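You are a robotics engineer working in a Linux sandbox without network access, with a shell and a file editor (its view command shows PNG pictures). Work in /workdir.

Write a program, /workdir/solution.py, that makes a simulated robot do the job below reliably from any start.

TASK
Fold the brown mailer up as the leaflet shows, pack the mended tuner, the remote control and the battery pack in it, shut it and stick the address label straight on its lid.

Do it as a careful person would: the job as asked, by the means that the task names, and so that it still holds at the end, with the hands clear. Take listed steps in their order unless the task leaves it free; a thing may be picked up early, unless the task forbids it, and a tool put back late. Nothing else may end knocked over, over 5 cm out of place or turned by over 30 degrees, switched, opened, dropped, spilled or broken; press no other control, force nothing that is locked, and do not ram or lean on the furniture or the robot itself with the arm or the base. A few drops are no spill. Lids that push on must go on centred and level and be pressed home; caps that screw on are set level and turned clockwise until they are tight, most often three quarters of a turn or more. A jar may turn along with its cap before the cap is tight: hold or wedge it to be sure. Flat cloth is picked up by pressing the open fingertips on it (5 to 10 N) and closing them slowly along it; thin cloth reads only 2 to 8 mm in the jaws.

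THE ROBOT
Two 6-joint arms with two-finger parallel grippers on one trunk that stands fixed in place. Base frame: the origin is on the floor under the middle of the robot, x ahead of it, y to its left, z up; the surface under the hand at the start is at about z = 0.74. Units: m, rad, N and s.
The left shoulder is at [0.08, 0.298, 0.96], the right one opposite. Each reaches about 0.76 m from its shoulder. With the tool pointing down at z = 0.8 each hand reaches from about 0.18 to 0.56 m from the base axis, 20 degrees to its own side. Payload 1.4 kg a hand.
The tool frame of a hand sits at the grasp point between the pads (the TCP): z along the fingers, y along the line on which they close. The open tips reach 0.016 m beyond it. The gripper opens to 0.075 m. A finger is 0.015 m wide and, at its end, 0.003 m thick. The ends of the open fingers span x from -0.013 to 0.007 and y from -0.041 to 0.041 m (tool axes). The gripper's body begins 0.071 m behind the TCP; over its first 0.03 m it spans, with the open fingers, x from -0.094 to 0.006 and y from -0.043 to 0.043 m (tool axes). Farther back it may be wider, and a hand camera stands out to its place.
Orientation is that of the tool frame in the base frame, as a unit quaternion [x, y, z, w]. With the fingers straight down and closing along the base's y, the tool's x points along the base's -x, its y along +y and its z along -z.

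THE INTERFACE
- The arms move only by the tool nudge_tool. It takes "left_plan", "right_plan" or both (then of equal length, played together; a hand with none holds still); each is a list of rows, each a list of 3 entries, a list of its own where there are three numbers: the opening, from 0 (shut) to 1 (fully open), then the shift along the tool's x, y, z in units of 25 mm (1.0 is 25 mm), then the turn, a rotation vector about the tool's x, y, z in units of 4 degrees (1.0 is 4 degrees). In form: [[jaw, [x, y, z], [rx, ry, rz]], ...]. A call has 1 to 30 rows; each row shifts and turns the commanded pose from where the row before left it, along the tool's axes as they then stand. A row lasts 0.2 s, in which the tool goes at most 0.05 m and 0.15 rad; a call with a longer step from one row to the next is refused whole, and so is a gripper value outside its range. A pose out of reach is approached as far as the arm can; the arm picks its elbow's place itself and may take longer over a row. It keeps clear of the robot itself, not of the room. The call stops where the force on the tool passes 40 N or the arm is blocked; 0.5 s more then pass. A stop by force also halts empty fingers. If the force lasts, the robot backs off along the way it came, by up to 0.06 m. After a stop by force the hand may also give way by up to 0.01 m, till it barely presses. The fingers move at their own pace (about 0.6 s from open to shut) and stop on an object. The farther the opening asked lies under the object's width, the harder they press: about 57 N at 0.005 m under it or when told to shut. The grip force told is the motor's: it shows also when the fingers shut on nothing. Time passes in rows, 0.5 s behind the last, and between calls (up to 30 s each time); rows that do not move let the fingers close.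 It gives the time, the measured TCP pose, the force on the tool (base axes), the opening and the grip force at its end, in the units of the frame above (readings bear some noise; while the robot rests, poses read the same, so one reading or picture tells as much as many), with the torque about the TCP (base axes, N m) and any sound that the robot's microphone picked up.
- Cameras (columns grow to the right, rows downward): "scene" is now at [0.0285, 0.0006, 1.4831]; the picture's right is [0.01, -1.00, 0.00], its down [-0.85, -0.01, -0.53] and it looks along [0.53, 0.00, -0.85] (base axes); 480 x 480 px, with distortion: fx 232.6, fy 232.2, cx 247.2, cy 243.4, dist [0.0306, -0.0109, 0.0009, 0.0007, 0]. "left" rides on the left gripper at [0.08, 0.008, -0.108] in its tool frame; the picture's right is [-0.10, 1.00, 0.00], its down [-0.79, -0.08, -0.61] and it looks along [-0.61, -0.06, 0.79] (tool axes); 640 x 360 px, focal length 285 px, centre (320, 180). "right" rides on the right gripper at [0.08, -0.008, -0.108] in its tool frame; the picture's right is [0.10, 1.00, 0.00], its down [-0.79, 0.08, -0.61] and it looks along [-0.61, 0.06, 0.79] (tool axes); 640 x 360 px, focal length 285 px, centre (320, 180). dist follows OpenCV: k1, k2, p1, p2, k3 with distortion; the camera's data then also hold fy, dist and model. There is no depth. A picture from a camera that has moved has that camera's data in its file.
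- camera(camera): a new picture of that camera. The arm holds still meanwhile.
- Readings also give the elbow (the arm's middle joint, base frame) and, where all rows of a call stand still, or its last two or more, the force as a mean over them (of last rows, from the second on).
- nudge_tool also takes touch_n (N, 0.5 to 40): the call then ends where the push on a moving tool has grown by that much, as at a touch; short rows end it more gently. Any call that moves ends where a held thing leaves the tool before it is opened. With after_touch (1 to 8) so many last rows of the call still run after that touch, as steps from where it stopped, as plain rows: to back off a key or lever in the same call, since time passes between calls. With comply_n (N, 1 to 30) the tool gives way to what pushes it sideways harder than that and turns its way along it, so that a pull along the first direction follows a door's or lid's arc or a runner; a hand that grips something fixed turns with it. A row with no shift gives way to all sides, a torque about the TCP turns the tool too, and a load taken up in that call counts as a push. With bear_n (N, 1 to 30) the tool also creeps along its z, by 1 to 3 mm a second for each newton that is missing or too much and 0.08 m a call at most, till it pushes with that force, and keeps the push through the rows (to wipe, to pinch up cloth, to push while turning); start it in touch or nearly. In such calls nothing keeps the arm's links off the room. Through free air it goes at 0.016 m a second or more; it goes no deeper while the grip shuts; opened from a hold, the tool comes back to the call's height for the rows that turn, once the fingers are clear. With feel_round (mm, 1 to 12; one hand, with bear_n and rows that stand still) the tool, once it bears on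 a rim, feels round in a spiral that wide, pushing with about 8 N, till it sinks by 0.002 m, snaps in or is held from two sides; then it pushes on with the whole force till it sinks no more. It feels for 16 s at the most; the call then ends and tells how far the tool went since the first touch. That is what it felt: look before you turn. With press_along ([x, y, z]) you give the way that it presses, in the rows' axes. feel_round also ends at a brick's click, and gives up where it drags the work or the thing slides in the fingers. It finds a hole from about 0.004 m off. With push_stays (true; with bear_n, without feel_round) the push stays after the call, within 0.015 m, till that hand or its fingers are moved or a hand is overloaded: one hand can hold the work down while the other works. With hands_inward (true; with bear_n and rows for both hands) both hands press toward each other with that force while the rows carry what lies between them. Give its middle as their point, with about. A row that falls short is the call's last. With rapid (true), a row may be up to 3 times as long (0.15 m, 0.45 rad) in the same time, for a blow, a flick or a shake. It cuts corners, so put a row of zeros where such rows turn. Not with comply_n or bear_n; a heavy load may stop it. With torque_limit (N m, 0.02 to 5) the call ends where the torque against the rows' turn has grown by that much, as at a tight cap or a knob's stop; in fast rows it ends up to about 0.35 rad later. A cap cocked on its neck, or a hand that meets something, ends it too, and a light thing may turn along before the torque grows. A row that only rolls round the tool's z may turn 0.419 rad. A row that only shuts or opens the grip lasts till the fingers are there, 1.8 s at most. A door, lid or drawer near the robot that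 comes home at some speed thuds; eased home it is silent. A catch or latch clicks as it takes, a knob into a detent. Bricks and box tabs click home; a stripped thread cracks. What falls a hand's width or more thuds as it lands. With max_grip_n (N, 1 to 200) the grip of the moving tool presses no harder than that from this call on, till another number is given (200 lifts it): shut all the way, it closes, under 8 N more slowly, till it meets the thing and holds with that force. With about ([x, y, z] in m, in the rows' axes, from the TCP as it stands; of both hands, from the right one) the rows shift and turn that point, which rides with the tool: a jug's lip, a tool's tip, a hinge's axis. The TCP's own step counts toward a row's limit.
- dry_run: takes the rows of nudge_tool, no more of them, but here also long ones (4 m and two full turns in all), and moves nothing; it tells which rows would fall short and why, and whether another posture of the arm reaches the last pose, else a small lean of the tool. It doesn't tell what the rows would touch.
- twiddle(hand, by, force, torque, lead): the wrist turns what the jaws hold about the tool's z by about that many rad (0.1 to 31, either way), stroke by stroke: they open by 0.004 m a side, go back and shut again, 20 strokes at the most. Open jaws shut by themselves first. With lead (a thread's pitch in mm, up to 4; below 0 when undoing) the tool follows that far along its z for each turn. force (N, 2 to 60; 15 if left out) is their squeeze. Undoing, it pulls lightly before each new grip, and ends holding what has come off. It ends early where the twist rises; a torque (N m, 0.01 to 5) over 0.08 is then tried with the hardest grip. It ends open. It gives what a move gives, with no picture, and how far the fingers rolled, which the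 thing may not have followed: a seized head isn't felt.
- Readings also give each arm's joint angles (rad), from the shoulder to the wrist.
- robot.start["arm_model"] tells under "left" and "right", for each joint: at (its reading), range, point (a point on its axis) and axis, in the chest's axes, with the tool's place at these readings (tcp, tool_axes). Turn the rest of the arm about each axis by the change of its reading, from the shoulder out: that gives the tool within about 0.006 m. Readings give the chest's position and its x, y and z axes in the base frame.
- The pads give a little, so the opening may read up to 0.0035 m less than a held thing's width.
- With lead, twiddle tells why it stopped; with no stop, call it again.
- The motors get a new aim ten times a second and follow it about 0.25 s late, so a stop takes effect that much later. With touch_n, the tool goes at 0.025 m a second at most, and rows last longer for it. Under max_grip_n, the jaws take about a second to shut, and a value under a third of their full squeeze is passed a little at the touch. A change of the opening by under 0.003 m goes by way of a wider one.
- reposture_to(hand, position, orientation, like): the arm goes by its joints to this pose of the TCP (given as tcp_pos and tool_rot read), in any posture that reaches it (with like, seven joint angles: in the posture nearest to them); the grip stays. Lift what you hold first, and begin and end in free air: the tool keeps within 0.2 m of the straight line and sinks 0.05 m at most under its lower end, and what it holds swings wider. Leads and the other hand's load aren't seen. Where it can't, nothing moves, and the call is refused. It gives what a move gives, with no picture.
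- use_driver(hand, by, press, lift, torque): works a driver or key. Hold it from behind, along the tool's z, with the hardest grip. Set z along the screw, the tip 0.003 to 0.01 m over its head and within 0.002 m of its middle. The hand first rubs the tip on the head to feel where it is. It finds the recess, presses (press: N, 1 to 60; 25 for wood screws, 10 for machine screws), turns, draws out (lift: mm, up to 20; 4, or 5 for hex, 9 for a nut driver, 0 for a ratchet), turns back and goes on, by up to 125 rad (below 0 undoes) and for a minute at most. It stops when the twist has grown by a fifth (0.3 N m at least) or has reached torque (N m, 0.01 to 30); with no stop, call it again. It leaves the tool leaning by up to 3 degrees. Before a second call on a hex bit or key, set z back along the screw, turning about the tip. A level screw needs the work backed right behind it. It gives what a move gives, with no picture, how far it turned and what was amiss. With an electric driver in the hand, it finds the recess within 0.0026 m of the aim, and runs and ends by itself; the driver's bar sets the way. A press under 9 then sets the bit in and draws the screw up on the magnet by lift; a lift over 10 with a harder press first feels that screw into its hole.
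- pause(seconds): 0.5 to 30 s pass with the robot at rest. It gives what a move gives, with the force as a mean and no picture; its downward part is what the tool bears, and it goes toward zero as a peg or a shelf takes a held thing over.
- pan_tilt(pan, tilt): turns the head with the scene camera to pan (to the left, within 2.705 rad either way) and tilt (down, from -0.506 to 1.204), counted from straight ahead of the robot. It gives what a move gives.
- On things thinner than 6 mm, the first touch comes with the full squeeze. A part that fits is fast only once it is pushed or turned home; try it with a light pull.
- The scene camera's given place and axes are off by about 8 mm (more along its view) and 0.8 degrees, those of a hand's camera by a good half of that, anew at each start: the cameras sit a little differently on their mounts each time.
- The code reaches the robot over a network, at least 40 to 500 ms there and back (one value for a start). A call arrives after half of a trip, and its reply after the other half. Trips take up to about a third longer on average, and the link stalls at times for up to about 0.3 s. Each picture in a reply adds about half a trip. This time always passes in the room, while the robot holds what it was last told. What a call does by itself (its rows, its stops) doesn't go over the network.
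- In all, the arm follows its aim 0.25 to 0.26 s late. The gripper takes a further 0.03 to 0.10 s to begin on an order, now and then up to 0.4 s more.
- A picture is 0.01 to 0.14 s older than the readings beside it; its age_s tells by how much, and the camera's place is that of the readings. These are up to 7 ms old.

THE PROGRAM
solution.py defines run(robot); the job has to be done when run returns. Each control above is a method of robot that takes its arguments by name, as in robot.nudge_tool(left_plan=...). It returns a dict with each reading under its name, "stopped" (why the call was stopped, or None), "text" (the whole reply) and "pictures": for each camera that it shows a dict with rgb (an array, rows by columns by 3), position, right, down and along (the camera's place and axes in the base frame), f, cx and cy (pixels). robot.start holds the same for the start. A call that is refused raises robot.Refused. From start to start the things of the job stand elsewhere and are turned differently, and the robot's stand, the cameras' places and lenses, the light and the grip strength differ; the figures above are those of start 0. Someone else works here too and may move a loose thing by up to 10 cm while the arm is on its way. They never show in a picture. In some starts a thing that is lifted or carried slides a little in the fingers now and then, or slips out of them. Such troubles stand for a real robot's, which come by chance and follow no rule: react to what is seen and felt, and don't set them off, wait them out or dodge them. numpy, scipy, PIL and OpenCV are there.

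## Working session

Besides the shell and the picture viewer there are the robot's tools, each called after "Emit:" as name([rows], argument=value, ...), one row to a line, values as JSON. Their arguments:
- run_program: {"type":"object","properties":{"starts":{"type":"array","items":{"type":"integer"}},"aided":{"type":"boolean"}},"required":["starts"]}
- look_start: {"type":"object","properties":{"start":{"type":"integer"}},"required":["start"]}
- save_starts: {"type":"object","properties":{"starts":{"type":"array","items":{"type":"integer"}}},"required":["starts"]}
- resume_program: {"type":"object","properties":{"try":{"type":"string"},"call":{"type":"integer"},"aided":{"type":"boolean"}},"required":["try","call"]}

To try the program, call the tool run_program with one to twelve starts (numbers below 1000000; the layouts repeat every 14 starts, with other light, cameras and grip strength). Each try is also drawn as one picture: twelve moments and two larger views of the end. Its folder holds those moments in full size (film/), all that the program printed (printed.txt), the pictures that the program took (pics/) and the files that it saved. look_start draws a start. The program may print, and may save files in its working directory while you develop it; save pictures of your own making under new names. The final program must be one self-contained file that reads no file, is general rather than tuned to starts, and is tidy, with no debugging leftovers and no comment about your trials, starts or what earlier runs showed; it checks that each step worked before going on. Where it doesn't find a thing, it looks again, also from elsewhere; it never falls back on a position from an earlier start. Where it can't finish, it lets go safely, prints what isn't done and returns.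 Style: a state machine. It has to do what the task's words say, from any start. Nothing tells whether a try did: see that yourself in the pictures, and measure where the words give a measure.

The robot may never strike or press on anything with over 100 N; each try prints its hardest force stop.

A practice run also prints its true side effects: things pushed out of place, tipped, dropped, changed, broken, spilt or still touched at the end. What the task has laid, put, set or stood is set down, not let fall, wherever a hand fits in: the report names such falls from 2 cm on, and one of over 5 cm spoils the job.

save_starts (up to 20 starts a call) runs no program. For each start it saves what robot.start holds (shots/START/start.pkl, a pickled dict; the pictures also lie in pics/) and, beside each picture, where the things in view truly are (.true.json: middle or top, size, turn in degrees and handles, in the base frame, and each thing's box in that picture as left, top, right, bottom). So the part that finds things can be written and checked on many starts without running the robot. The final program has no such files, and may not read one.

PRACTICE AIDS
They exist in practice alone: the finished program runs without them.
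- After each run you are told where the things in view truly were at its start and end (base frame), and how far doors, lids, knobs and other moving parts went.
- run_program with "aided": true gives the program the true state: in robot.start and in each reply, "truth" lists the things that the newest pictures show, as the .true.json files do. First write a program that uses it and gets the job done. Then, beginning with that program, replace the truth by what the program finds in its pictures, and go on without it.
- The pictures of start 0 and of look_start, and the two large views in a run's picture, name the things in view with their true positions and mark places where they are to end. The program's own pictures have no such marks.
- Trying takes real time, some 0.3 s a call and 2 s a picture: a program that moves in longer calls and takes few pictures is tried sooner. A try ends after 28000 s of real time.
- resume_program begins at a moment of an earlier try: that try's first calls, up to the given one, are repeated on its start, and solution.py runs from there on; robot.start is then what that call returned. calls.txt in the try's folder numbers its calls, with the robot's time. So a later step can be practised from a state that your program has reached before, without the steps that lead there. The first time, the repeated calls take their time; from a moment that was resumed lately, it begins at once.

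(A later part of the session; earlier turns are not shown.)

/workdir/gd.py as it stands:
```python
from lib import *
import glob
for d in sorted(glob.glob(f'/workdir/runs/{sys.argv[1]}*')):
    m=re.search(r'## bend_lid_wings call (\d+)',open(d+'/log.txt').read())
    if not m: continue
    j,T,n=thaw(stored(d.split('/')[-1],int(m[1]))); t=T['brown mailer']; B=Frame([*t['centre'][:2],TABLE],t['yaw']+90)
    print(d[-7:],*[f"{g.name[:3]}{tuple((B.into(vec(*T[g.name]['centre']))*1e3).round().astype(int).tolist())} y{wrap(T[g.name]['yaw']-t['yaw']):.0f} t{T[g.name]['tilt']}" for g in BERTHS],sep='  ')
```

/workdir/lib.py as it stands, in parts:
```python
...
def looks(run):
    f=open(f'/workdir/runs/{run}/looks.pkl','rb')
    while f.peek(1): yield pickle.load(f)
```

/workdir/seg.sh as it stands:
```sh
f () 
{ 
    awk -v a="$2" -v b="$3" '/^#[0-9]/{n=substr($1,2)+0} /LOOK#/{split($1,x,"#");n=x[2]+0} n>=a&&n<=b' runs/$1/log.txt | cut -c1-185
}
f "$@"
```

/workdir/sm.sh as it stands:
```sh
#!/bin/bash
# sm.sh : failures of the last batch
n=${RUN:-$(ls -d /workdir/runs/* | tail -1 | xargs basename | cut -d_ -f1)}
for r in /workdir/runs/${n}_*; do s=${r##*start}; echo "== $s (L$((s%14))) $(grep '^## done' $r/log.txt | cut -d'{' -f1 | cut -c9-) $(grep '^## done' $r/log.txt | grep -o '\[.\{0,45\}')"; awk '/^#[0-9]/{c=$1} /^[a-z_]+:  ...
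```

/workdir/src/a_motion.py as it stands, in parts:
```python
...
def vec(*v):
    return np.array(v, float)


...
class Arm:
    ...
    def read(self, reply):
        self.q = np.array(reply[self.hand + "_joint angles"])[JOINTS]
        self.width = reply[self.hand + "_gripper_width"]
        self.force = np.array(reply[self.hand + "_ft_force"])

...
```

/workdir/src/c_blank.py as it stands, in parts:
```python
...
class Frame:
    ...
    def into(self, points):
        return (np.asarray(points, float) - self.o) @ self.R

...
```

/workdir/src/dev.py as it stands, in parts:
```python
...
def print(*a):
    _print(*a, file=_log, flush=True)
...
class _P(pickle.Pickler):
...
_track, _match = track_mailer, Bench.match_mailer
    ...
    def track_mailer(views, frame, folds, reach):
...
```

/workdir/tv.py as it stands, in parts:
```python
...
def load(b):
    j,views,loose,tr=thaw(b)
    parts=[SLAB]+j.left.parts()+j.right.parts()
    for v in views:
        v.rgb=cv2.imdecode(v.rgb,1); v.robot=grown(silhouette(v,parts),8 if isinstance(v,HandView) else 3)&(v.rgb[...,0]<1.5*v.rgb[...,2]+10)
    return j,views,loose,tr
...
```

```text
start 122: the program ran to its end; ended at 1292 s after 700 calls; force stops 0; side effects: none; picture: runs/111_start122/film.png
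truly, at the start (base frame, m): brown mailer middle [0.368, 0.023, 0.741], turned -72.0 degrees; mended tuner middle [0.51, 0.296, 0.749], turned -34.0 degrees; brown mailer inside top [0.372, 0.024, 0.743], turned -72.0 degrees; remote control middle [0.313, 0.327, 0.748], turned 59.0 degrees; battery pack middle [0.631, 0.276, 0.748], turned -116.0 degrees; address label middle [0.297, -0.359, 0.815], turned -102.0 degrees; brown mailer front wall middle [0.273, -0.008, 0.741], turned to 0.0 degrees (shut 90.0, open 0.0); brown mailer left inner wall middle [0.3, 0.231, 0.741], turned to 0.0 degrees (shut 90.0, open 0.0); brown mailer left wall top middle [0.313, 0.194, 0.741], turned to 0.0 degrees (shut 90.0, open 0.0); brown mailer right front ear middle [0.314, -0.13, 0.741], turned to -0.0 degrees (shut 90.0, open 0.0); brown mailer left outer wall middle [0.325, 0.156, 0.741], turned to 0.0 degrees (shut 90.0, open 0.0); brown mailer left back ear middle [0.423, 0.176, 0.741], turned to 0.0 degrees (shut 90.0, open 0.0); brown mailer right outer wall middle [0.412, -0.11, 0.741], turned to -0.0 degrees (shut 90.0, open 0.0); brown mailer left front ear middle [0.234, 0.115, 0.741], turned to -0.0 degrees (shut 90.0, open 0.0); brown mailer right wall top middle [0.424, -0.148, 0.741], turned to 0.0 degrees (shut 90.0, open 0.0); brown mailer left lid wing middle [0.521, 0.198, 0.741], turned to 0.0 degrees (shut 90.0, open 0.0)
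truly, at the end (base frame, m): address label middle [0.459, -0.076, 0.814], turned -69.0 degrees; label feeder middle [0.329, -0.366, 0.777], turned -102.0 degrees; folded grey t-shirt middle [0.408, 0.561, 0.769], turned -89.0 degrees; folded grey t-shirt middle [0.425, 0.566, 0.749], turned -91.0 degrees; brown mailer right front ear middle [0.454, -0.162, 0.779], turned to 89.5 degrees (shut 90.0, open 0.0); green t-shirt middle [0.578, -0.406, 0.763], its own corners (two of the hem, then the upper outer ends) [[0.646, -0.346, 0.746], [0.562, -0.427, 0.742], [0.535, -0.241, 0.741], [0.7, -0.314, 0.742]], the middle of its top edge [0.594, -0.27, 0.748], 21% lying open; brown mailer right wall top middle [0.49, -0.148, 0.815], turned to 85.3 degrees (shut 90.0, open 0.0); brown mailer right outer wall middle [0.491, -0.151, 0.778], turned to 89.6 degrees (shut 90.0, open 0.0); brown mailer right inner wall middle [0.488, -0.144, 0.779], turned to 94.1 degrees (shut 90.0, open 0.0); brown mailer right lid wing middle [0.486, -0.134, 0.785], turned to 102.9 degrees (shut 90.0, open 0.0); brown mailer front wall middle [0.39, -0.08, 0.778], turned to 84.3 degrees (shut 90.0, open 0.0); brown mailer tuck flap middle [0.396, -0.077, 0.777], turned to 87.6 degrees (shut 90.0, open 0.0)
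truly, parts that move: brown mailer front wall turns from 90 (shut) to 0 (open) degrees: 0 at the start, 0 to 92 on the way, 84.3 at the end; brown mailer left inner wall turns from 90 (shut) to 0 (open) degrees: 0 at the start, -0.1 to 109.4 on the way, 90.9 at the end; brown mailer left wall top turns from 90 (shut) to 0 (open) degrees: 0 at the start, 0 to 99.6 on the way, 88.5 at the end; brown mailer right front ear turns from 90 (shut) to 0 (open) degrees: -0 at the start, -0 to 172 on the way, 89.5 at the end; brown mailer left outer wall turns from 90 (shut) to 0 (open) degrees: 0 at the start, 0 to 90.4 on the way, 89.6 at the end; brown mailer left back ear turns from 90 (shut) to 0 (open) degrees: 0 at the start, -4.6 to 171.3 on the way, 89.6 at the end; brown mailer right outer wall turns from 90 (shut) to 0 (open) degrees: -0 at the start, -0 to 90.5 on the way, 89.6 at the end; brown mailer left front ear turns from 90 (shut) to 0 (open) degrees: -0 at the start, -0 to 172 on the way, 89.8 at the end

start 124: the program ran to its end; ended at 1011 s after 679 calls; force stops 0; side effects: none; picture: runs/111_start124/film.png
truly, at the start (base frame, m): brown mailer middle [0.362, -0.005, 0.741], turned -93.0 degrees; mended tuner middle [0.496, 0.295, 0.749], turned -1.0 degrees; brown mailer inside top [0.366, -0.006, 0.743], turned -93.0 degrees; remote control middle [0.332, 0.303, 0.748], turned -89.0 degrees; battery pack middle [0.663, 0.245, 0.748], turned -66.0 degrees; address label middle [0.358, -0.433, 0.815], turned -68.0 degrees; brown mailer left inner wall middle [0.374, 0.213, 0.741], turned to 0.0 degrees (shut 90.0, open 0.0); brown mailer right outer wall middle [0.354, -0.145, 0.741], turned to 0.0 degrees (shut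 90.0, open 0.0); brown mailer left wall top middle [0.372, 0.174, 0.741], turned to 0.0 degrees (shut 90.0, open 0.0); brown mailer right front ear middle [0.256, -0.129, 0.741], turned to -0.0 degrees (shut 90.0, open 0.0); brown mailer right wall top middle [0.352, -0.185, 0.741], turned to 0.0 degrees (shut 90.0, open 0.0); brown mailer left outer wall middle [0.37, 0.134, 0.741], turned to 0.0 degrees (shut 90.0, open 0.0); brown mailer left front ear middle [0.27, 0.129, 0.741], turned to -0.0 degrees (shut 90.0, open 0.0); brown mailer right inner wall middle [0.35, -0.224, 0.741], turned to 0.0 degrees (shut 90.0, open 0.0); brown mailer front wall middle [0.262, 0.0, 0.741], turned to 0.0 degrees (shut 90.0, open 0.0); brown mailer right back ear middle [0.454, -0.14, 0.741], turned to 0.0 degrees (shut 90.0, open 0.0)
truly, at the end (base frame, m): address label middle [0.456, -0.08, 0.814], turned -74.0 degrees; label feeder middle [0.388, -0.421, 0.777], turned -68.0 degrees; folded grey t-shirt middle [0.458, 0.511, 0.769], turned -89.0 degrees; folded grey t-shirt middle [0.475, 0.516, 0.749], turned -91.0 degrees; brown mailer right front ear middle [0.444, -0.162, 0.779], turned to 89.9 degrees (shut 90.0, open 0.0); brown mailer right wall top middle [0.481, -0.152, 0.815], turned to 86.3 degrees (shut 90.0, open 0.0); brown mailer right outer wall middle [0.482, -0.155, 0.778], turned to 89.6 degrees (shut 90.0, open 0.0); brown mailer right inner wall middle [0.48, -0.148, 0.779], turned to 93.1 degrees (shut 90.0, open 0.0); brown mailer right lid wing middle [0.479, -0.137, 0.785], turned to 103.0 degrees (shut 90.0, open 0.0); green t-shirt middle [0.628, -0.456, 0.763], its own corners (two of the hem, then the upper outer ends) [[0.696, -0.396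, 0.746], [0.612, -0.477, 0.742], [0.585, -0.291, 0.741], [0.75, -0.364, 0.741]], the middle of its top edge [0.644, -0.32, 0.748], 21% lying open; brown mailer front wall middle [0.388, -0.075, 0.778], turned to 84.2 degrees (shut 90.0, open 0.0); brown mailer tuck flap middle [0.394, -0.073, 0.777], turned to 87.9 degrees (shut 90.0, open 0.0)
truly, parts that move: brown mailer left inner wall turns from 90 (shut) to 0 (open) degrees: 0 at the start, -0.6 to 112.7 on the way, 92.7 at the end; brown mailer right outer wall turns from 90 (shut) to 0 (open) degrees: 0 at the start, -0.1 to 91.5 on the way, 89.6 at the end; brown mailer left wall top turns from 90 (shut) to 0 (open) degrees: 0 at the start, -0.5 to 98.8 on the way, 86.6 at the end; brown mailer right front ear turns from 90 (shut) to 0 (open) degrees: -0 at the start, -0 to 172 on the way, 89.9 at the end; brown mailer right wall top turns from 90 (shut) to 0 (open) degrees: 0 at the start, 0 to 90 on the way, 86.3 at the end; brown mailer left outer wall turns from 90 (shut) to 0 (open) degrees: 0 at the start, -0.1 to 90.4 on the way, 89.6 at the end; brown mailer left front ear turns from 90 (shut) to 0 (open) degrees: -0 at the start, -0 to 172 on the way, 89.8 at the end; brown mailer right inner wall turns from 90 (shut) to 0 (open) degrees: 0 at the start, 0 to 111.7 on the way, 93.1 at the end

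start 129: the program ran to its end; ended at 1164 s after 668 calls; force stops 0; side effects: none; picture: runs/111_start129/film.png
truly, at the start (base frame, m): brown mailer middle [0.349, -0.102, 0.742], turned -105.0 degrees; mended tuner middle [0.548, 0.152, 0.749], turned 28.0 degrees; brown mailer inside top [0.353, -0.103, 0.743], turned -105.0 degrees; remote control middle [0.367, 0.258, 0.748], turned -90.0 degrees; battery pack middle [0.278, 0.143, 0.748], turned 127.0 degrees; address label middle [0.328, -0.454, 0.815], turned -108.0 degrees; brown mailer left front ear middle [0.286, 0.048, 0.742], turned to 0.0 degrees (shut 90.0, open 0.0); brown mailer left inner wall middle [0.405, 0.11, 0.742], turned to -0.0 degrees (shut 90.0, open 0.0); brown mailer left wall top middle [0.395, 0.072, 0.742], turned to -0.0 degrees (shut 90.0, open 0.0); brown mailer left outer wall middle [0.385, 0.034, 0.742], turned to 0.0 degrees (shut 90.0, open 0.0); brown mailer front wall middle [0.252, -0.076, 0.742], turned to -0.0 degrees (shut 90.0, open 0.0); brown mailer right outer wall middle [0.314, -0.237, 0.742], turned to -0.0 degrees (shut 90.0, open 0.0); brown mailer right front ear middle [0.221, -0.201, 0.742], turned to -0.0 degrees (shut 90.0, open 0.0); brown mailer right wall top middle [0.304, -0.276, 0.742], turned to 0.0 degrees (shut 90.0, open 0.0); brown mailer left back ear middle [0.478, -0.002, 0.742], turned to 0.0 degrees (shut 90.0, open 0.0); brown mailer back wall middle [0.447, -0.127, 0.742], turned to 0.0 degrees (shut 90.0, open 0.0)
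truly, at the end (base frame, m): address label middle [0.459, -0.083, 0.814], turned -72.0 degrees; label feeder middle [0.36, -0.465, 0.777], turned -108.0 degrees; folded grey t-shirt middle [0.408, 0.461, 0.769], turned -89.0 degrees; folded grey t-shirt middle [0.425, 0.466, 0.749], turned -91.0 degrees; brown mailer right front ear middle [0.452, -0.166, 0.779], turned to 89.7 degrees (shut 90.0, open 0.0); brown mailer right wall top middle [0.488, -0.154, 0.815], turned to 87.2 degrees (shut 90.0, open 0.0); green t-shirt middle [0.579, -0.505, 0.763], its own corners (two of the hem, then the upper outer ends) [[0.646, -0.446, 0.746], [0.562, -0.527, 0.742], [0.54, -0.334, 0.741], [0.7, -0.414, 0.741]], the middle of its top edge [0.594, -0.371, 0.748], 21% lying open; brown mailer right outer wall middle [0.489, -0.157, 0.778], turned to 89.6 degrees (shut 90.0, open 0.0); brown mailer right inner wall middle [0.487, -0.15, 0.779], turned to 92.3 degrees (shut 90.0, open 0.0); range knob middle [0.445, 0.7, 0.76], turned -90.0 degrees; brown mailer right lid wing middle [0.484, -0.14, 0.785], turned to 103.0 degrees (shut 90.0, open 0.0); brown mailer front wall middle [0.392, -0.081, 0.778], turned to 84.3 degrees (shut 90.0, open 0.0); brown mailer tuck flap middle [0.397, -0.079, 0.777], turned to 88.2 degrees (shut 90.0, open 0.0)
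truly, parts that move: brown mailer left front ear turns from 90 (shut) to 0 (open) degrees: 0 at the start, 0 to 172 on the way, 89.8 at the end; brown mailer left inner wall turns from 90 (shut) to 0 (open) degrees: -0 at the start, -0.3 to 110.9 on the way, 90.7 at the end; brown mailer left wall top turns from 90 (shut) to 0 (open) degrees: -0 at the start, -0.1 to 99.4 on the way, 88.7 at the end; brown mailer left outer wall turns from 90 (shut) to 0 (open) degrees: 0 at the start, -0.1 to 90.4 on the way, 89.6 at the end; brown mailer front wall turns from 90 (shut) to 0 (open) degrees: -0 at the start, -0 to 92.1 on the way, 84.3 at the end; brown mailer right outer wall turns from 90 (shut) to 0 (open) degrees: -0 at the start, -0.1 to 90.4 on the way, 89.6 at the end; brown mailer right front ear turns from 90 (shut) to 0 (open) degrees: -0 at the start, -0 to 172 on the way, 89.7 at the end; brown mailer right wall top turns from 90 (shut) to 0 (open) degrees: 0 at the start, -0.4 to 92.4 on the way, 87.2 at the end
```

```bash
cd /workdir && cat src/[a-z]_*.py > old/solution_111_tidy.py && cp -r src old/src_111 && RUN=111 bash sm.sh | cut -c1-220; python3 lb.py 111 | cut -c1-200; python3 gd.py 111 | cut -c1-200
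```

```text
== 112 (L0) call 715 t 1167 19:03:57  []
== 113 (L1) call 710 t 1193 19:03:23  []
== 116 (L4) call 687 t 1048 19:00:15  []
== 118 (L6) call 787 t 1446 19:08:49  []
   #233 square_back_wall: the ears do not hold the walls up
== 119 (L7) call 848 t 1412 19:08:50  []
   #261 square_back_wall: the ears do not hold the walls up
== 120 (L8) call 744 t 1255 19:04:36  []
== 121 (L9) call 814 t 1373 19:06:18  []
   #372 raise_side: the side does not come up
   #562 pack: the remote control slipped from the fingers
== 122 (L10) call 700 t 1292 19:03:39  []
== 124 (L12) call 679 t 1011 19:00:17  []
== 129 (L3) call 668 t 1164 19:02:33  []
== 132 (L6) call 674 t 1037 18:59:46  []
== 146 (L6) call 696 t 1015 19:00:26  []
111_start112 1 lay_label+11(5,-23,88,-1,19) lay_label+18(-2,-24,79,2,19) END (-2, -23, 74, 2, 19)
111_start113 -1 lay_label+11(-3,-22,88,0,18) END (-4, -24, 74, -1, 18)
111_start116 1 lay_label+11(3,-25,87,-1,16) END (-2, -23, 74, 0, 15)
111_start118 1 lay_label+11(2,-23,85,-1,25) END (-2, -21, 74, -1, 25)
111_start119 1 lay_label+11(1,-25,87,-1,23) END (-4, -22, 74, -1, 22)
111_start120 1 lay_label+11(5,-30,86,-1,16) END (0, -28, 74, -1, 15)
111_start121 -1 lay_label+11(3,-19,86,1,22) END (1, -21, 74, 1, 22)
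111_start122 1 lay_label+11(5,-25,86,0,22) END (0, -22, 74, -1, 22)
111_start124 1 lay_label+11(5,-26,87,0,17) END (0, -24, 74, 0, 16)
111_start129 1 lay_label+11(3,-25,86,-1,20) END (-2, -24, 74, -1, 19)
111_start132 1 lay_label+11(3,-24,86,0,26) END (0, -22, 74, -1, 25)
111_start146 1 lay_label+11(2,-23,86,-1,25) END (-1, -22, 74, 0, 24)
tart112  men(35, 29, 12) y0 t0  bat(29, -47, 11) y89 t0  rem(-15, 10, 11) y-93 t0
tart113  men(36, 14, 12) y0 t0  bat(29, -56, 11) y-88 t0  rem(-17, 1, 11) y-92 t0
tart116  men(32, 22, 12) y-3 t0  bat(26, -51, 11) y88 t0  rem(-19, 9, 11) y-92 t0
tart118  men(35, 26, 12) y0 t0  bat(29, -47, 11) y89 t0  rem(-16, 6, 11) y-93 t0
tart119  men(35, 29, 12) y0 t0  bat(27, -50, 11) y-90 t0  rem(-19, 13, 11) y-90 t0
tart120  men(33, 35, 12) y-178 t0  bat(28, -56, 11) y91 t0  rem(-19, 5, 11) y-90 t0
tart121  men(35, 24, 12) y0 t0  bat(29, -47, 11) y-90 t0  rem(-16, 11, 11) y-92 t0
tart122  men(33, 27, 12) y1 t0  bat(31, -56, 11) y-91 t0  rem(-17, 8, 11) y91 t0
tart124  men(33, 22, 12) y0 t0  bat(26, -48, 11) y-93 t0  rem(-18, 4, 11) y-93 t0
tart129  men(36, 29, 12) y0 t0  bat(30, -53, 11) y88 t0  rem(-14, 6, 11) y-93 t0
tart132  men(36, 25, 12) y0 t0  bat(27, -45, 11) y88 t0  rem(-21, 11, 11) y-90 t0
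tart146  men(34, 19, 12) y-1 t0  bat(31, -50, 11) y88 t0  rem(-14, 9, 11) y-92 t0
```

```bash
cd /workdir && bash seg.sh 111_start118 196 236 | cut -c1-200; echo; bash seg.sh 111_start119 222 263 | cut -c1-200
```

```text
#196 fold_ear+9: (453,114)y4 rbe=5 | re(-5,-7,-14)F(4,-2,-3)
#197 fold_ear+10: (453,114)y4 rbe=119 | re(-1,0,-1)F(-2,-1,4)
#198 fold_ear+11: (453,114)y4 B=68 rbe=61 | re(-2,0,-5)F(-6,-1,2)
   LOOK#202 fold_ear+13 q0.41 0.4s mv(-3,-0,1) err(-2,-2,0.8) rbe=61/61
#203 hold_right_ears+5: (453,114)y4 F=91 | re(-3,-1,-5)F(-4,-4,1)
   LOOK#207 hold_right_ears+6 q0.33 0.5s mv(10,2,-2) err(7,0,-0.7) B=71/68 Lid=-2 rw=-5/0
#208 hold_right_ears+7: (454,114)y4  | re(-2,1,-7)F(1,1,2)
#209 hold_right_ears+8: (454,114)y4 rfe=92 rbe=83 | re(0,-3,-4)F(-3,-4,1)w8.4
#210 hold_right_ears+9: (454,114)y4 B=66 rbe=85 | re(5,-2,3)F(0,-1,11)w8.4
#211 hold_right_ears+10: (453,114)y5  | le(6,0,1)F(1,-2,-3)
#212 hold_right_ears+11: (453,114)y5  | le(-2,2,-2)F(-1,0,-3)
## square_back_wall call 212 t 405 18:45:33
#213 square_back_wall+13: (453,114)y4  | le(-2,0,-7)F(-3,-2,1)
   LOOK#217 square_back_wall+14 q0.40 0.6s mv(-9,0,1) err(-0,1,0.3) F=93/92 B=66/66
#218 square_back_wall+16: (453,114)y4  | le(-3,1,-5)F(-8,-4,0)
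   !! miss left 4 [ -12   50   75   72   22 -112]
#219 square_back_wall+17: (450,115)y6 F=89 B=88 lw=5 | le(-3,1,-6)F(3,1,-1)w5.6 re(8,1,2)F(-1,-2,11)w8.4
   LOOK#223 square_back_wall+19 q0.47 0.6s mv(-4,1,2) err(-1,0,-0.2) B=89/88 lw=-1/4
#224 square_back_wall+22: (452,115)y4 Lid=4 rbe=90 lo=0 lw=8 | re(7,2,2)F(-1,-2,10)w2.0
#225 square_back_wall+24: (450,116)y5 t1 rfe=90 lw=4 | le(-3,-1,-3)F(3,0,-2) re(6,1,1)F(6,3,8)w2.0
#226 push_lid_back+1: (450,115)y5 t1 Lid=-2 lw=-4 | le(-4,-1,-3)F(-4,-1,0)
#227 push_lid_back+2: (449,115)y5 t1 lw=-0 | le(-2,-1,-2)F(-3,-1,0)
   LOOK#231 push_lid_back+4 q0.44 0.5s mv(-1,1,-1) err(-1,1,-0.6) B=87/88
#232 bear_on+2: (449,114)y5 t1 rfe=88 | re(5,1,2)F(-1,-1,2)w2.0
#233 bear_on+3: (449,114)y5  | re(1,-2,1)F(-7,-5,13)w2.0

   LOOK#223 square_back_wall+14 q0.40 0.8s mv(-11,10,4) err(0,5,-0.1) F=93/92 B=65/64
#224 square_back_wall+16: (417,-12)y0  | le(0,2,-5)F(-3,0,1)
#225 square_back_wall+17: (416,-11)y1 F=90 B=89 rfe=87 rbe=84 lw=5 | le(1,2,-5)F(5,1,-2)w6.5 re(3,-5,-1)F(-1,-3,12)w8.7
   LOOK#229 square_back_wall+19 q0.48 0.5s mv(-3,-2,1) err(-2,2,0.3) B=86/89 Lid=5 lw=-6/5
#230 square_back_wall+21: (415,-10)y1 B=91 lw=7 | le(2,3,-5)F(5,0,0)w6.5
#231 square_back_wall+22: (414,-12)y2 rfe=93 rbe=93 lw=-1 | re(2,0,0)F(-2,-3,12)w2.2
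#232 square_back_wall+24: (408,-12)y3 t1  | le(-1,2,-1)F(3,0,-4) re(1,0,0)F(4,3,6)w1.9
#233 push_lid_back+1: (409,-12)y3 t1 lw=-21 | le(-7,-4,-2)F(-6,0,2)
#234 push_lid_back+2: (408,-12)y3 lw=-4 | le(-3,1,0)F(-4,0,0)
   LOOK#238 push_lid_back+4 q0.41 0.5s mv(-6,-3,2) err(0,-0,-0.1) B=89/91
#239 square_back_wall+28: (408,-12)y3 Lid=-1 | le(0,1,-2)F(3,-1,0)
#240 square_back_wall+29: (408,-12)y3  | le(3,1,3)F(-3,1,1)
#241 push_lid_back+1: (408,-13)y3 Lid=-9 lw=-13 | le(-5,-1,-2)F(-6,-1,1)
#242 push_lid_back+2: (407,-13)y3 lw=-3 | le(-1,2,0)F(-4,2,0)
   LOOK#246 push_lid_back+4 q0.44 0.5s mv(-0,-0,0) err(1,0,-0.1) B=90/91
#247 square_back_wall+28: (407,-13)y3 Lid=-1 | le(-2,0,-4)F(0,-1,1)
#248 square_back_wall+29: (407,-13)y3  | le(0,1,-1)F(-3,2,1)
#249 push_lid_back+1: (408,-14)y3 Lid=-15 rfe=92 lw=-20 | le(-10,-4,-5)F(-5,-1,1)
#250 push_lid_back+2: (407,-13)y3 lw=-4 | le(-1,2,1)F(-4,1,1)
   LOOK#254 push_lid_back+4 q0.46 0.6s mv(0,-1,-0) err(1,1,-0.5) B=90/91
#255 slide+8: (425,-10)y1 F=83 B=90 rfe=96 rbe=94 | re(-7,7,1)F(-5,-2,10)w1.9
   LOOK#259 square_back_wall+33 q0.40 0.5s mv(-13,5,5) err(3,-1,0.2) 
#260 bear_on+2: (425,-10)y1  | re(-7,7,1)F(-6,-1,12)w1.9
#261 bear_on+3: (426,-12)y-1 t1  | re(-3,-2,0)F(5,0,8)w1.9
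```

```bash
cd /workdir && grep -n "passed its limit" -B3 -A2 runs/111_*/log.txt | cut -c14-220; bash seg.sh 111_start121 352 374 | cut -c1-200
```

```text
t113/log.txt-216-   LOOK#316 roll_side+20 q0.44 0.6s mv(-0,-1,1) err(-1,-1,0.6) lt=63/64
t113/log.txt-217-#317 roll_side+21: (412,22)y6 lt=100 li=20 | le(-3,1,-1)F(-1,2,2)
t113/log.txt-218-#318 roll_side+22: (412,22)y6 lt=71 li=103 | le(-2,0,10)F(0,0,8)w13.2
t113/log.txt:219:   !! stopped in row 3 (right hand): the force on the tool passed its limit at 40 N (the readings are from after the stop); the commanded pose is now the measured one
t113/log.txt-220-#322 roll_side+23: (413,22)y6 lfe=90 rfe=93 rbe=92 lt=70 li=110 | le(-2,1,11)F(1,1,6)w8.8
t113/log.txt-221-## latch_side call 322 t 533 18:49:11

t119/log.txt-222-#304 set_back_wall+12: (490,-32)y0 t2  | re(5,0,-4)F(-7,1,-1)
t119/log.txt-223-   !! miss right 4 [  0  72  28  82  25 -87]
t119/log.txt-224-#305 set_back_wall+13: (490,-33)y1 t2  | re(2,0,4)F(7,-2,0)w1.9
t119/log.txt:225:   !! stopped in row 3 (left hand): the force on the tool passed its limit at 40 N (the readings are from after the stop); the commanded pose is now the measured one
t119/log.txt-226-   !! miss right 7 [ -1  75  25  82  21 -83]
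t119/log.txt-227-#309 set_back_wall+15: (502,-16)y-1 t8 Lid=1 lo=0 ro=4 rt=1 lw=2 rw=3 | le(1,3,1)F(9,3,-2)w1.9 re(5,0,8)F(-5,0,0)w1.9
#352 fold_ear+9: (429,170)y0  | re(-3,2,-5)F(2,2,-4)
#353 fold_ear+10: (429,170)y0 rfe=172 | re(1,-3,-2)F(4,-1,1)
#354 fold_ear+11: (429,170)y0 rfe=97 | re(0,-1,-3)F(4,0,-4)
   LOOK#358 fold_ear+13 q0.44 0.7s mv(-1,0,0) err(1,0,0.3) rfe=97/97
#359 raise_side+19: (429,170)y0  | re(-1,-1,-2)F(-1,0,-2)
#360 raise_side+21: (429,170)y0  | re(1,0,-4)F(-1,0,-2)
   LOOK#364 raise_side+22 q0.48 0.4s mv(1,0,0) err(3,0,0.3) 
#365 raise_side+23: (428,176)y1 t16  | le(-4,2,-4)F(1,1,8)w8.7
#366 raise_side+24: (429,176)y1 t16  | re(-1,-1,-4)F(1,-1,2)
#367 raise_side+25: (422,179)y-1 t1 rbe=65 ro=18 rt=14 ri=12 | le(-8,10,-5)F(-6,5,15)w8.7 re(5,-14,-12)F(2,-7,1)
   LOOK#371 raise_side+27 q0.37 0.7s mv(-10,9,-1) err(-1,0,-0.1) B=84 ro=23/19
#372 raise_side+32: (424,197)y-1 rbe=68 ro=20 rt=19 ri=10 | re(20,-45,-26)F(-1,-26,2)
raise_side: the side does not come up
## FAILED raise_side
## release call 376 t 612 18:51:03
```

```bash
cd /workdir && grep -A8 "^#233 bear" runs/111_start118/log.txt | cut -c1-200; grep -A3 "^#261 bear" runs/111_start119/log.txt | cut -c1-200; bash seg.sh 111_start119 265 312 | cut -c1-200; cat lk.py; python3 lk.py 111_start118:237:lrs 111_start119:265:lrs
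```

```text
#233 bear_on+3: (449,114)y5  | re(1,-2,1)F(-7,-5,13)w2.0
   LOOK#237 square_back_wall+35 q0.37 0.6s mv(2,-2,1) err(1,-0,0.6) F=78 B=86/87
square_back_wall: the ears do not hold the walls up
## FAILED square_back_wall
## release call 240 t 440 18:46:26
#243 release+9: (449,115)y5  | le(1,0,0)F(-1,-1,0)
#244 release+11: (449,115)y5 F=77 | le(-2,1,-2)F(0,0,-4)
#245 release+12: (449,115)y5  | le(0,-1,0)F(2,2,3)
#246 release+9: (449,115)y5 F=74 B=83 rfe=75 rbe=77 | re(1,3,2)F(0,1,1)
#261 bear_on+3: (426,-12)y-1 t1  | re(-3,-2,0)F(5,0,8)w1.9
   LOOK#265 square_back_wall+35 q0.39 0.8s mv(1,-2,-2) err(3,-2,-0.3) F=80/83 B=91/90 rw=-4/0
square_back_wall: the ears do not hold the walls up
## FAILED square_back_wall
   LOOK#265 square_back_wall+35 q0.39 0.8s mv(1,-2,-2) err(3,-2,-0.3) F=80/83 B=91/90 rw=-4/0
square_back_wall: the ears do not hold the walls up
## FAILED square_back_wall
## release call 268 t 448 18:46:59
#271 release+9: (426,-12)y-1 t1  | le(1,1,1)F(0,0,0)
#272 release+11: (426,-12)y-1 t1 Lid=-2 | le(-1,0,-1)F(1,0,-2)
#273 release+12: (426,-12)y-1 t1 F=81 | le(-2,0,-1)F(1,-1,-2)
#274 release+9: (425,-12)y0 F=77 B=80 rfe=83 rbe=83 | re(3,0,3)F(0,0,1)
#275 release+11: (425,-11)y-1 F=53 B=73 rbe=67 | re(-2,-1,-1)F(1,-1,-3)
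#276 release+12: (425,-11)y-1  | re(-2,1,1)F(-1,0,-3)
## assess call 276 t 475 18:47:22
   LOOK#280 assess+5 q0.34 0.4s mv(-1,3,1) err(3,1,0.9) B=81 Lid=13 T=7 rw=-5/0
   LOOK#280 assess+5 q0.31 2.6s mv(-2,3,1) err(2,0,0.8) rw=-4/0
   LOOK#280 assess+5 q0.44 0.3s mv(-2,3,1) err(2,0,0.8) 
#281 assess+7: (425,-11)y-1  | le(2,1,0)F(-3,1,-1) re(0,0,-1)F(-3,0,-1)
   LOOK#285 assess+8 q0.46 1.4s mv(0,-0,-0) err(2,0,0.7) F=52 B=73 Lid=-1 lo=7/0 lt=-10/1 ro=4/0 rt=-7/0 rw=-5/0
   LOOK#285 assess+8 q0.46 1.3s mv(0,0,-0) err(3,0,0.7) F=52 B=73 Lid=-1 lo=5/0 lt=-5/1 ro=4/0 rt=-7/0 rw=-5/0
   LOOK#285 assess+8 q0.46 1.1s mv(0,0,-0) err(3,0,0.7) F=52 B=73 Lid=-1 lo=5/0 lt=-5/1 ro=4/0 rt=-7/0 rw=-5/0
   LOOK#288 assess+9 q0.46 2.2s mv(0,0,-0) err(3,0,0.7) F=52 B=73 Lid=-1 T=-1 lfe=4/1 lbe=1 lo=6/0 lt=-7/1 li=-2/1 lw=-4/-4 rfe=81/82 rbe=67 ro=4/0 rt=-8/0 ri=0/0 rw=-1/0
#289 park+1: (425,-11)y-1  | le(-1,-1,1)F(-2,-3,-3) re(-2,2,0)F(-3,2,-3)
## retake_wing call 289 t 498 18:47:52
   !! miss left 10 [  -3   64   49   82   19 -100]
#290 retake_wing+12: (425,-11)y-1  | le(19,1,-17)F(-8,-4,-1)
   LOOK#295 retake_wing+13 q0.41 0.6s mv(-2,-2,0) err(1,-1,1.1) B=69/73 Lid=2/-1
   !! miss left 10 [  4  70  43  82  15 -97]
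#296 retake_wing+14: (426,-12)y-2 B=68 | le(29,-1,-22)F(3,-2,-1)
#297 retake_wing+15: (472,-24)y2 t1 B=77 Lid=5 lw=-7 | le(32,-2,-12)F(1,-3,-4)w1.9
   !! miss left 5 [  4  76  30  82  15 -90]
#298 slide+8: (490,-32)y1 t2 B=80 lo=2 lw=-4 | le(47,-2,3)F(-6,-5,3)w1.9
## set_back_wall call 298 t 516 18:48:10
   !! miss right 14 [ -5  64  40  82  26 -81]
#299 set_back_wall+10: (490,-32)y1 t2  | re(-2,1,-4)F(-3,0,1)
   LOOK#303 set_back_wall+11 q0.32 3.5s mv(44,-12,3) err(3,2,1.1) B=82 Lid=1/5
   !! miss right 13 [  0  72  28  82  25 -87]
#304 set_back_wall+12: (490,-32)y0 t2  | re(5,0,-4)F(-7,1,-1)
   !! miss right 4 [  0  72  28  82  25 -87]
#305 set_back_wall+13: (490,-33)y1 t2  | re(2,0,4)F(7,-2,0)w1.9
   !! stopped in row 3 (left hand): the force on the tool passed its limit at 40 N (the readings are from after the stop); the commanded pose is now the measured one
   !! miss right 7 [ -1  75  25  82  21 -83]
#309 set_back_wall+15: (502,-16)y-1 t8 Lid=1 lo=0 ro=4 rt=1 lw=2 rw=3 | le(1,3,1)F(9,3,-2)w1.9 re(5,0,8)F(-5,0,0)w1.9
   !! miss right 4 [  0  52  69  61  21 -83]
#310 set_back_wall+25: (441,-16)y0 t5 lw=-7 | le(0,-2,5)F(9,3,-1)w1.9 re(4,-5,1)F(5,-4,-2)w1.9
#311 set_back_wall+26: (437,-10)y0 t4 lw=-4 rw=1 | le(1,4,-2)F(5,2,0)
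#312 set_back_wall+27: (438,-10)y-1 t4  | le(-2,1,-1)F(4,0,0)
## raise_front_wall call 312 t 545 18:49:04
"""lk.py RUN:call:lrs ... : plain pictures of looks"""
from tv import *
ims=[]
for a in sys.argv[1:]:
    r,c,w=a.split(':')
    for n,tag,b in looks(r):
        if n==int(c):
            j,views,loose,tr=load(b);c=views[2].project(j.box.out((0.02,0,0.05))).astype(int)
            for k in w: ims.append(np.clip(255*({'l':views[0].rgb[::-1,::-1],'r':views[1].rgb[::-1,::-1],'s':cv2.resize(views[2].rgb[c[1]-45:c[1]+45,c[0]-80:c[0]+80],None,fx=4,fy=4,interpolation=cv2.INTER_CUBIC)}[k]/255.)**0.7,0,255).astype(np.uint8))
            break
save(grid(ims,2))
```

View /workdir/v/a.png

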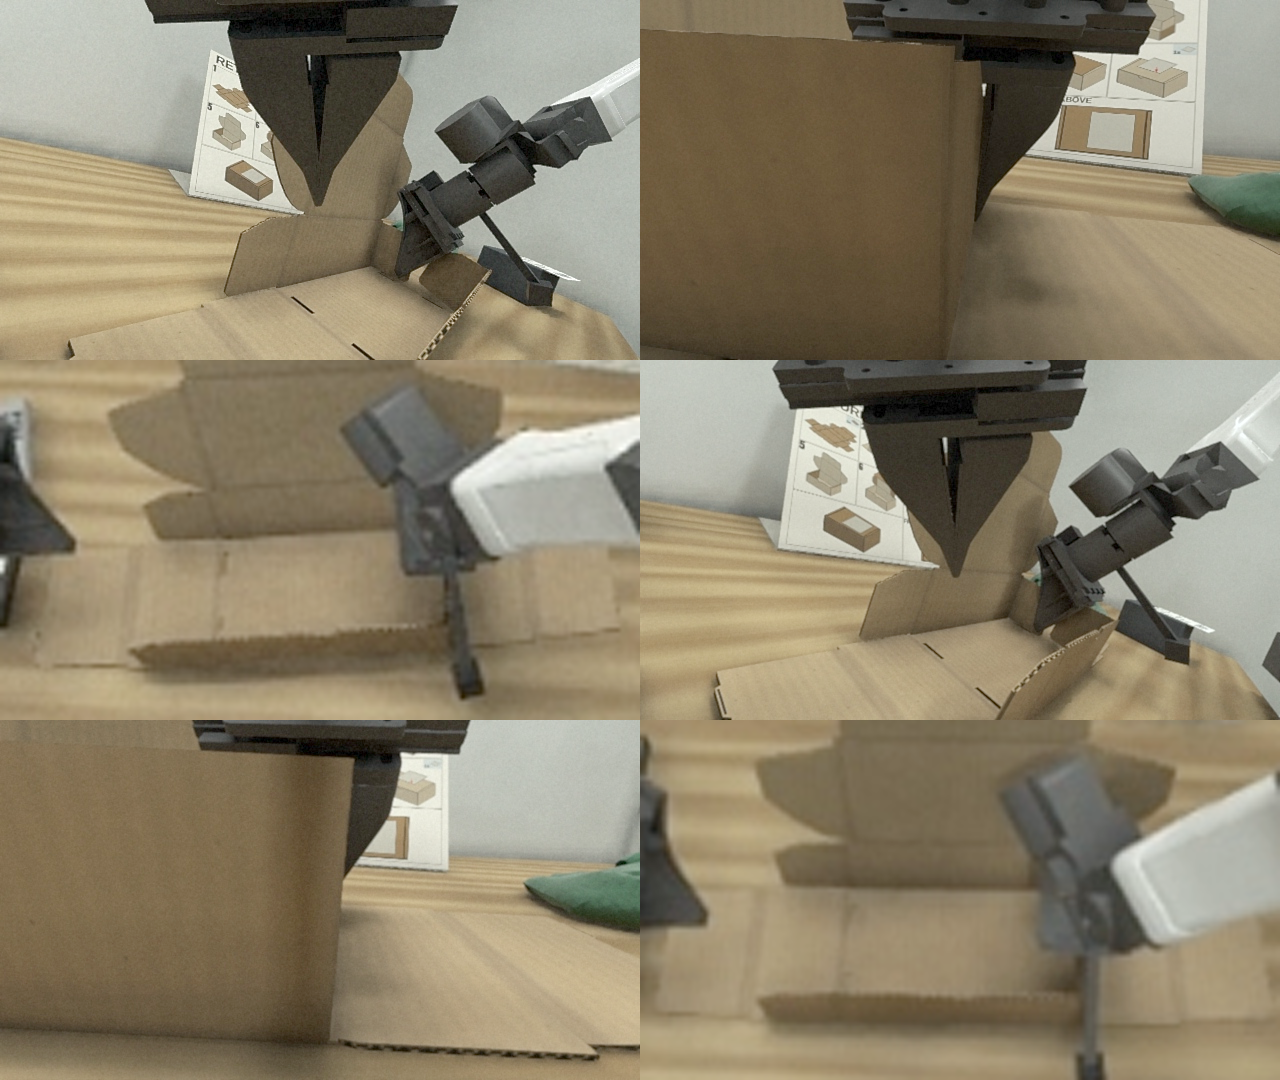

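```bash
cd /workdir && cat > fst.py <<'E'
import glob,re,sys
rows=[]
for d in sorted(glob.glob('runs/*_start*')):
    r=int(d[5:8])
    if r<int(sys.argv[1]): continue
    try: L=open(d+'/log.txt').read().split('\n')
    except: continue
    F=None;state=None;rec=None
    for l in L:
        m=re.match(r'#\d+ .*? F=(-?\d+)',l.split('|')[0])
        if m: F=int(m[1])
        m=re.search(r'LOOK.* F=(-?\d+)/(-?\d+)',l)
        if m: F=int(m[2])
        m=re.search(r'LOOK#\d+ square_back_wall\+3\d.* F=(-?\d+)',l)
        if m: seen=m[1]
        m=re.match(r'## (\w+) (\w+)',l)
        if m:
            if m[1]=='square_back_wall': seen='-'
            if state=='square_back_wall' and m[1]=='raise_side': rec=[d[5:],seen,F]
            elif rec and m[1] in('roll_side','latch_side'): rec.append(F)
            elif rec: rec.append('ok' if m[1]=='finish_side' else m[1]+' '+m[2]); rows.append(rec); rec=None
            state=m[1]
rows.sort(key=lambda r:min(x for x in r[2:-1]))
for r in rows[:25]: print(*r)
print(len(rows)); [print(*r) for r in rows[25:] if r[-1]!='ok']
E
python3 fst.py 98
```

```text
102_start43 - 53 46 46 ok
102_start48 - 71 FAILED raise_side
099_start41 - 75 FAILED raise_side
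102_start49 - 83 83 84 ok
099_start29 - 84 84 FAILED roll_side
102_start52 - 85 85 85 ok
099_start37 - 88 86 FAILED roll_side
102_start44 - 86 86 86 ok
102_start47 - 86 86 86 ok
102_start51 - 86 86 86 ok
099_start32 - 87 87 87 ok
108_start57 85 87 87 87 ok
111_start113 89 87 87 87 ok
111_start146 89 87 87 87 ok
102_start46 - 88 88 88 ok
102_start55 - 88 88 88 ok
105_start58 - 89 89 88 ok
105_start63 - 91 91 88 ok
105_start66 - 89 89 88 ok
106_start74 - 88 88 88 ok
108_start79 87 88 88 88 ok
111_start118 90 88 88 88 ok
111_start120 91 90 90 88 ok
111_start122 92 89 88 88 ok
099_start29 - 89 89 FAILED roll_side
68
099_start39 - 90 89 FAILED roll_side
106_start77 - 90 90 FAILED roll_side
099_start31 - 92 92 FAILED roll_side
```

```bash
cd /workdir && cat tv.py | head -20 && cat > fst2.py <<'E'
from tv import *
import glob
for d in sorted(sum([glob.glob(f'runs/{r}_*') for r in sys.argv[1:]],[])):
    out=[]
    for n,tag,b in looks(d[5:]):
        if tag.startswith(('square_back_wall','push_lid')) and not tag.endswith('+14'):
            j,views,loose,tr=load(b)
            B,f,q=_track(views,j.box,dict(j.folds),{'front':20,'back':12}) if '_track' in globals() else track_mailer(views,j.box,dict(j.folds),{'front':20,'back':12})
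            P=j.right.now; palm=B.into(P.p-P.R@vec(-0.006,0,0.077)); pitch=np.degrees(np.arccos(-P.R[2,2]))
            out.append(f"{tag[-3:]} F{f['front']:.0f} B{f['back']:.0f} u{palm[0]*1e3:.0f} z{palm[2]*1e3:.0f} p{pitch:.0f}")
        if tag.startswith('fold_ear') and out: break
    print(d[14:],' |'.join(out),flush=True)
E
python3 fst2.py 111
```

```text
from lib import *
import lib
def load(b):
    j,views,loose,tr=thaw(b)
    parts=[SLAB]+j.left.parts()+j.right.parts()
    for v in views:
        v.rgb=cv2.imdecode(v.rgb,1); v.robot=grown(silhouette(v,parts),8 if isinstance(v,HandView) else 3)&(v.rgb[...,0]<1.5*v.rgb[...,2]+10)
    return j,views,loose,tr
def truth(j,tr):
    t=tr['brown mailer'];f=dict(j.folds)
    for k in f:
        if true_name(k) in tr: f[k]=tr[true_name(k)]['now']
    B=Frame([*t['centre'][:2],TABLE],t['yaw']+90)
    return B,f
def draw(v,B,f,col=(0,255,0),im=None):
    if im is None:
        im=np.clip(v.rgb*1.25,0,255).astype(np.uint8);im[v.robot]//=2
    S=Shape(f);p=S.points[S.seen_from(B.into(v.p),*[np.ones(len(S.points),bool)][:S.seen_from.__code__.co_argcount-2])];uv=v.project(B.out(p));uv=uv[v.inside(uv,2)].round().astype(int)
    im[uv[:,1],uv[:,0]]=col
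    if isinstance(v,HandView): im[uv[:,1]+1,uv[:,0]]=col;im[uv[:,1],uv[:,0]+1]=col;im[uv[:,1]+1,uv[:,0]+1]=col
112 +19 F92 B88 u-39 z68 p36 |k+4 F93 B87 u-37 z68 p36 |+35 F92 B87 u-38 z68 p37
113 +19 F89 B83 u-38 z70 p37 |k+4 F89 B87 u-39 z70 p36 |+35 F89 B87 u-39 z70 p36
116 +19 F92 B88 u-39 z67 p37 |k+4 F92 B88 u-39 z66 p37 |+35 F91 B88 u-39 z67 p37
118 +19 F90 B89 u-30 z70 p39 |k+4 F92 B87 u-31 z69 p39 |+35 F78 B86 u-31 z72 p37
119 +19 F91 B87 u-36 z68 p38 |k+4 F92 B89 u-35 z69 p38 |k+4 F92 B90 u-35 z69 p38 |k+4 F92 B90 u-36 z68 p37 |+33 F82 B89 u-34 z72 p36 |+35 F80 B91 u-35 z71 p37 |+19 F91 B87 u-35 z70 p37 |k+4 F89 B87 u-40 z69 p38 |k+4 F90 B87 u-37 z69 p38 |k+4 F88 B88 u-39 z69 p37 |+35 F90 B88 u-39 z69 p37
120 +19 F91 B86 u-34 z70 p38 |k+4 F88 B89 u-37 z70 p38 |+33 F90 B91 u-33 z72 p38 |+35 F91 B91 u-34 z70 p37
121 +19 F92 B86 u-36 z68 p37 |k+4 F93 B88 u-35 z67 p37 |k+4 F93 B88 u-34 z68 p37 |k+4 F93 B88 u-34 z68 p37 |+33 F90 B88 u-31 z69 p37 |+35 F91 B88 u-33 z68 p36
122 +19 F90 B87 u-32 z69 p38 |k+4 F93 B86 u-33 z69 p37 |+35 F92 B86 u-33 z68 p37
124 +19 F94 B84 u-34 z67 p37 |k+4 F92 B88 u-38 z67 p36 |+35 F91 B88 u-39 z67 p38
129 +19 F91 B86 u-36 z69 p37 |k+4 F93 B88 u-37 z67 p37 |+35 F94 B88 u-35 z69 p37
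132 +19 F92 B89 u-34 z69 p38 |k+4 F95 B86 u-30 z68 p37 |+35 F94 B86 u-30 z69 p37
146 +19 F92 B88 u-31 z69 p38 |k+4 F93 B86 u-35 z69 p38 |+33 F87 B86 u-35 z71 p37 |+35 F90 B84 u-31 z71 p37
```

```bash
cd /workdir && bash seg.sh 111_start121 326 352 | cut -c1-170; grep -h "LOOK.*change_sides" runs/111_*/log.txt runs/108_*/log.txt | cut -c1-150; python3 lk.py 111_start121:345:rs 111_start121:364:r 111_start121:371:r
```

```text
#326 clicks_under+1: (426,112)y-2  | le(-17,1,-3)F(-4,-1,30)w12.7
#327 clicks_under+2: (426,112)y-2  | le(-17,2,-3)F(-6,1,30)w8.7
#328 clicks_under+3: (426,112)y-2 t1  | le(-17,1,-3)F(-5,0,29)w12.7
#329 latch_side+18: (426,112)y-2 ro=3 | le(-1,1,5)F(2,0,0)w12.7
#330 let_go+2: (426,112)y-2  | le(1,1,0)F(-1,0,-1)w12.7
#331 let_go+3: (426,112)y-2  | le(1,1,0)F(0,-1,1)
#332 leave_wall+2: (426,112)y-2  | le(0,0,1)F(0,0,-4)
## finish_side call 332 t 558 18:49:23
## change_sides call 332 t 558 18:49:23
#333 take_wall+4: (426,112)y-2  | le(-3,1,-4)F(2,0,-2)
   LOOK#337 take_wall+5 q0.39 0.5s mv(7,3,-1) err(5,3,1.2) 
#338 take_wall+6: (426,112)y-2  | le(-1,0,-2)F(-3,0,2)
#339 take_wall+7: (426,114)y-2 li=90 | le(-2,0,-3)F(3,-1,0)w8.7
#340 change_sides+4: (425,116)y-2 t1  | le(-3,1,-3)F(-1,-1,-1)w8.7
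#341 slide+8: (429,171)y0 t1  | le(-6,1,-4)F(2,-1,-3)w8.7
#342 change_sides+6: (429,170)y0  | le(-9,1,-5)F(-2,1,20)w8.7
   LOOK#346 change_sides+7 q0.47 0.6s mv(-1,-0,-0) err(7,-0,0.1) rfe=75/74 rbe=81/63
## raise_side call 346 t 572 18:49:49
#347 fold_ear+7: (429,170)y0  | re(0,1,-1)F(3,2,-2)
   LOOK#351 fold_ear+8 q0.40 0.5s mv(-5,0,0) err(2,-0,0.2) B=88/90
#352 fold_ear+9: (429,170)y0  | re(-3,2,-5)F(2,2,-4)
   LOOK#323 change_sides+7 q0.51 0.7s mv(-11,0,0) err(-2,-1,0.8) rfe=71/73 rbe=60/61
   LOOK#360 change_sides+7 q0.41 0.6s mv(-6,1,0) err(3,-0,-0.4) rfe=77/76 rbe=62/60
   LOOK#339 change_sides+7 q0.35 0.7s mv(-13,-5,1) err(-4,-2,1.8) rfe=82/74 rbe=61/60 rw=-4/-0
   LOOK#449 change_sides+7 q0.43 2.4s mv(-4,-2,-0) err(8,-2,-0.1) rfe=81/78 rbe=64/61
   LOOK#471 change_sides+7 q0.43 0.6s mv(-4,-2,0) err(5,-2,-0.0) rfe=77/75 rbe=69/67
   LOOK#376 change_sides+7 q0.41 0.6s mv(-14,2,-2) err(-2,2,-0.9) Lid=-9 rfe=71/75 rbe=61/63 rw=-8/0
   LOOK#346 change_sides+7 q0.47 0.6s mv(-1,-0,-0) err(7,-0,0.1) rfe=75/74 rbe=81/63
   LOOK#412 change_sides+7 q0.47 0.6s mv(-8,-0,-0) err(0,1,0.0) rfe=97/97 rbe=63/63
   LOOK#333 change_sides+7 q0.44 0.6s mv(-6,-2,-1) err(3,-1,-0.6) rfe=76/75 rbe=62/61
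   LOOK#301 change_sides+7 q0.48 0.6s mv(-10,-1,-0) err(-0,-0,0.1) rfe=71/73 rbe=59
   LOOK#315 change_sides+7 q0.40 0.7s mv(-5,-1,-0) err(5,0,0.3) rfe=96/76 rbe=66/64
   LOOK#331 change_sides+7 q0.41 0.6s mv(-12,-0,-2) err(2,-1,-1.7) rfe=81/74 rbe=61/60
   LOOK#340 change_sides+7 q0.47 0.7s mv(-7,-0,-0) err(6,-1,0.5) rfe=77/74 rbe=69/67
   LOOK#496 change_sides+7 q0.42 0.5s mv(-4,-1,1) err(8,-1,0.2) rfe=79/74 rbe=67/64
   LOOK#578 change_sides+7 q0.39 0.4s mv(-3,-2,0) err(-3,-0,0.1) B=82/89 Lid=13/0 lw=11/3 rfe=84 rbe=93/89
   LOOK#343 change_sides+7 q0.35 0.5s mv(-5,3,-3) err(5,4,-3.6) rfe=75/74 rbe=58/60 rw=-5/0
   LOOK#321 change_sides+7 q0.50 0.5s mv(-7,0,-0) err(-1,0,0.4) rfe=72/75 rbe=58/58
   LOOK#349 change_sides+7 q0.45 0.5s mv(-4,-6,0) err(7,-3,-0.0) rfe=77/75 rbe=63 rw=-5/-0
   LOOK#332 change_sides+7 q0.46 0.5s mv(-3,0,-0) err(5,1,0.0) rfe=73/74 rbe=64/64
   LOOK#366 change_sides+7 q0.48 0.6s mv(-4,0,-1) err(3,1,-0.6) rfe=74/74 rbe=59/59
   LOOK#338 change_sides+7 q0.33 0.5s mv(-3,-2,-0) err(9,-2,-0.0) rfe=93/74 rbe=64/59 rw=-3/1
   LOOK#344 change_sides+7 q0.47 0.5s mv(-3,0,0) err(2,-1,-0.2) rfe=74/76 rbe=63/63
   LOOK#347 change_sides+7 q0.33 2.7s mv(-14,1,-0) err(-3,0,-0.6) rfe=70/76 rbe=60/61
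   LOOK#351 change_sides+7 q0.40 0.5s mv(-3,0,-1) err(5,0,-0.9) rfe=75/75 rbe=60/60
```

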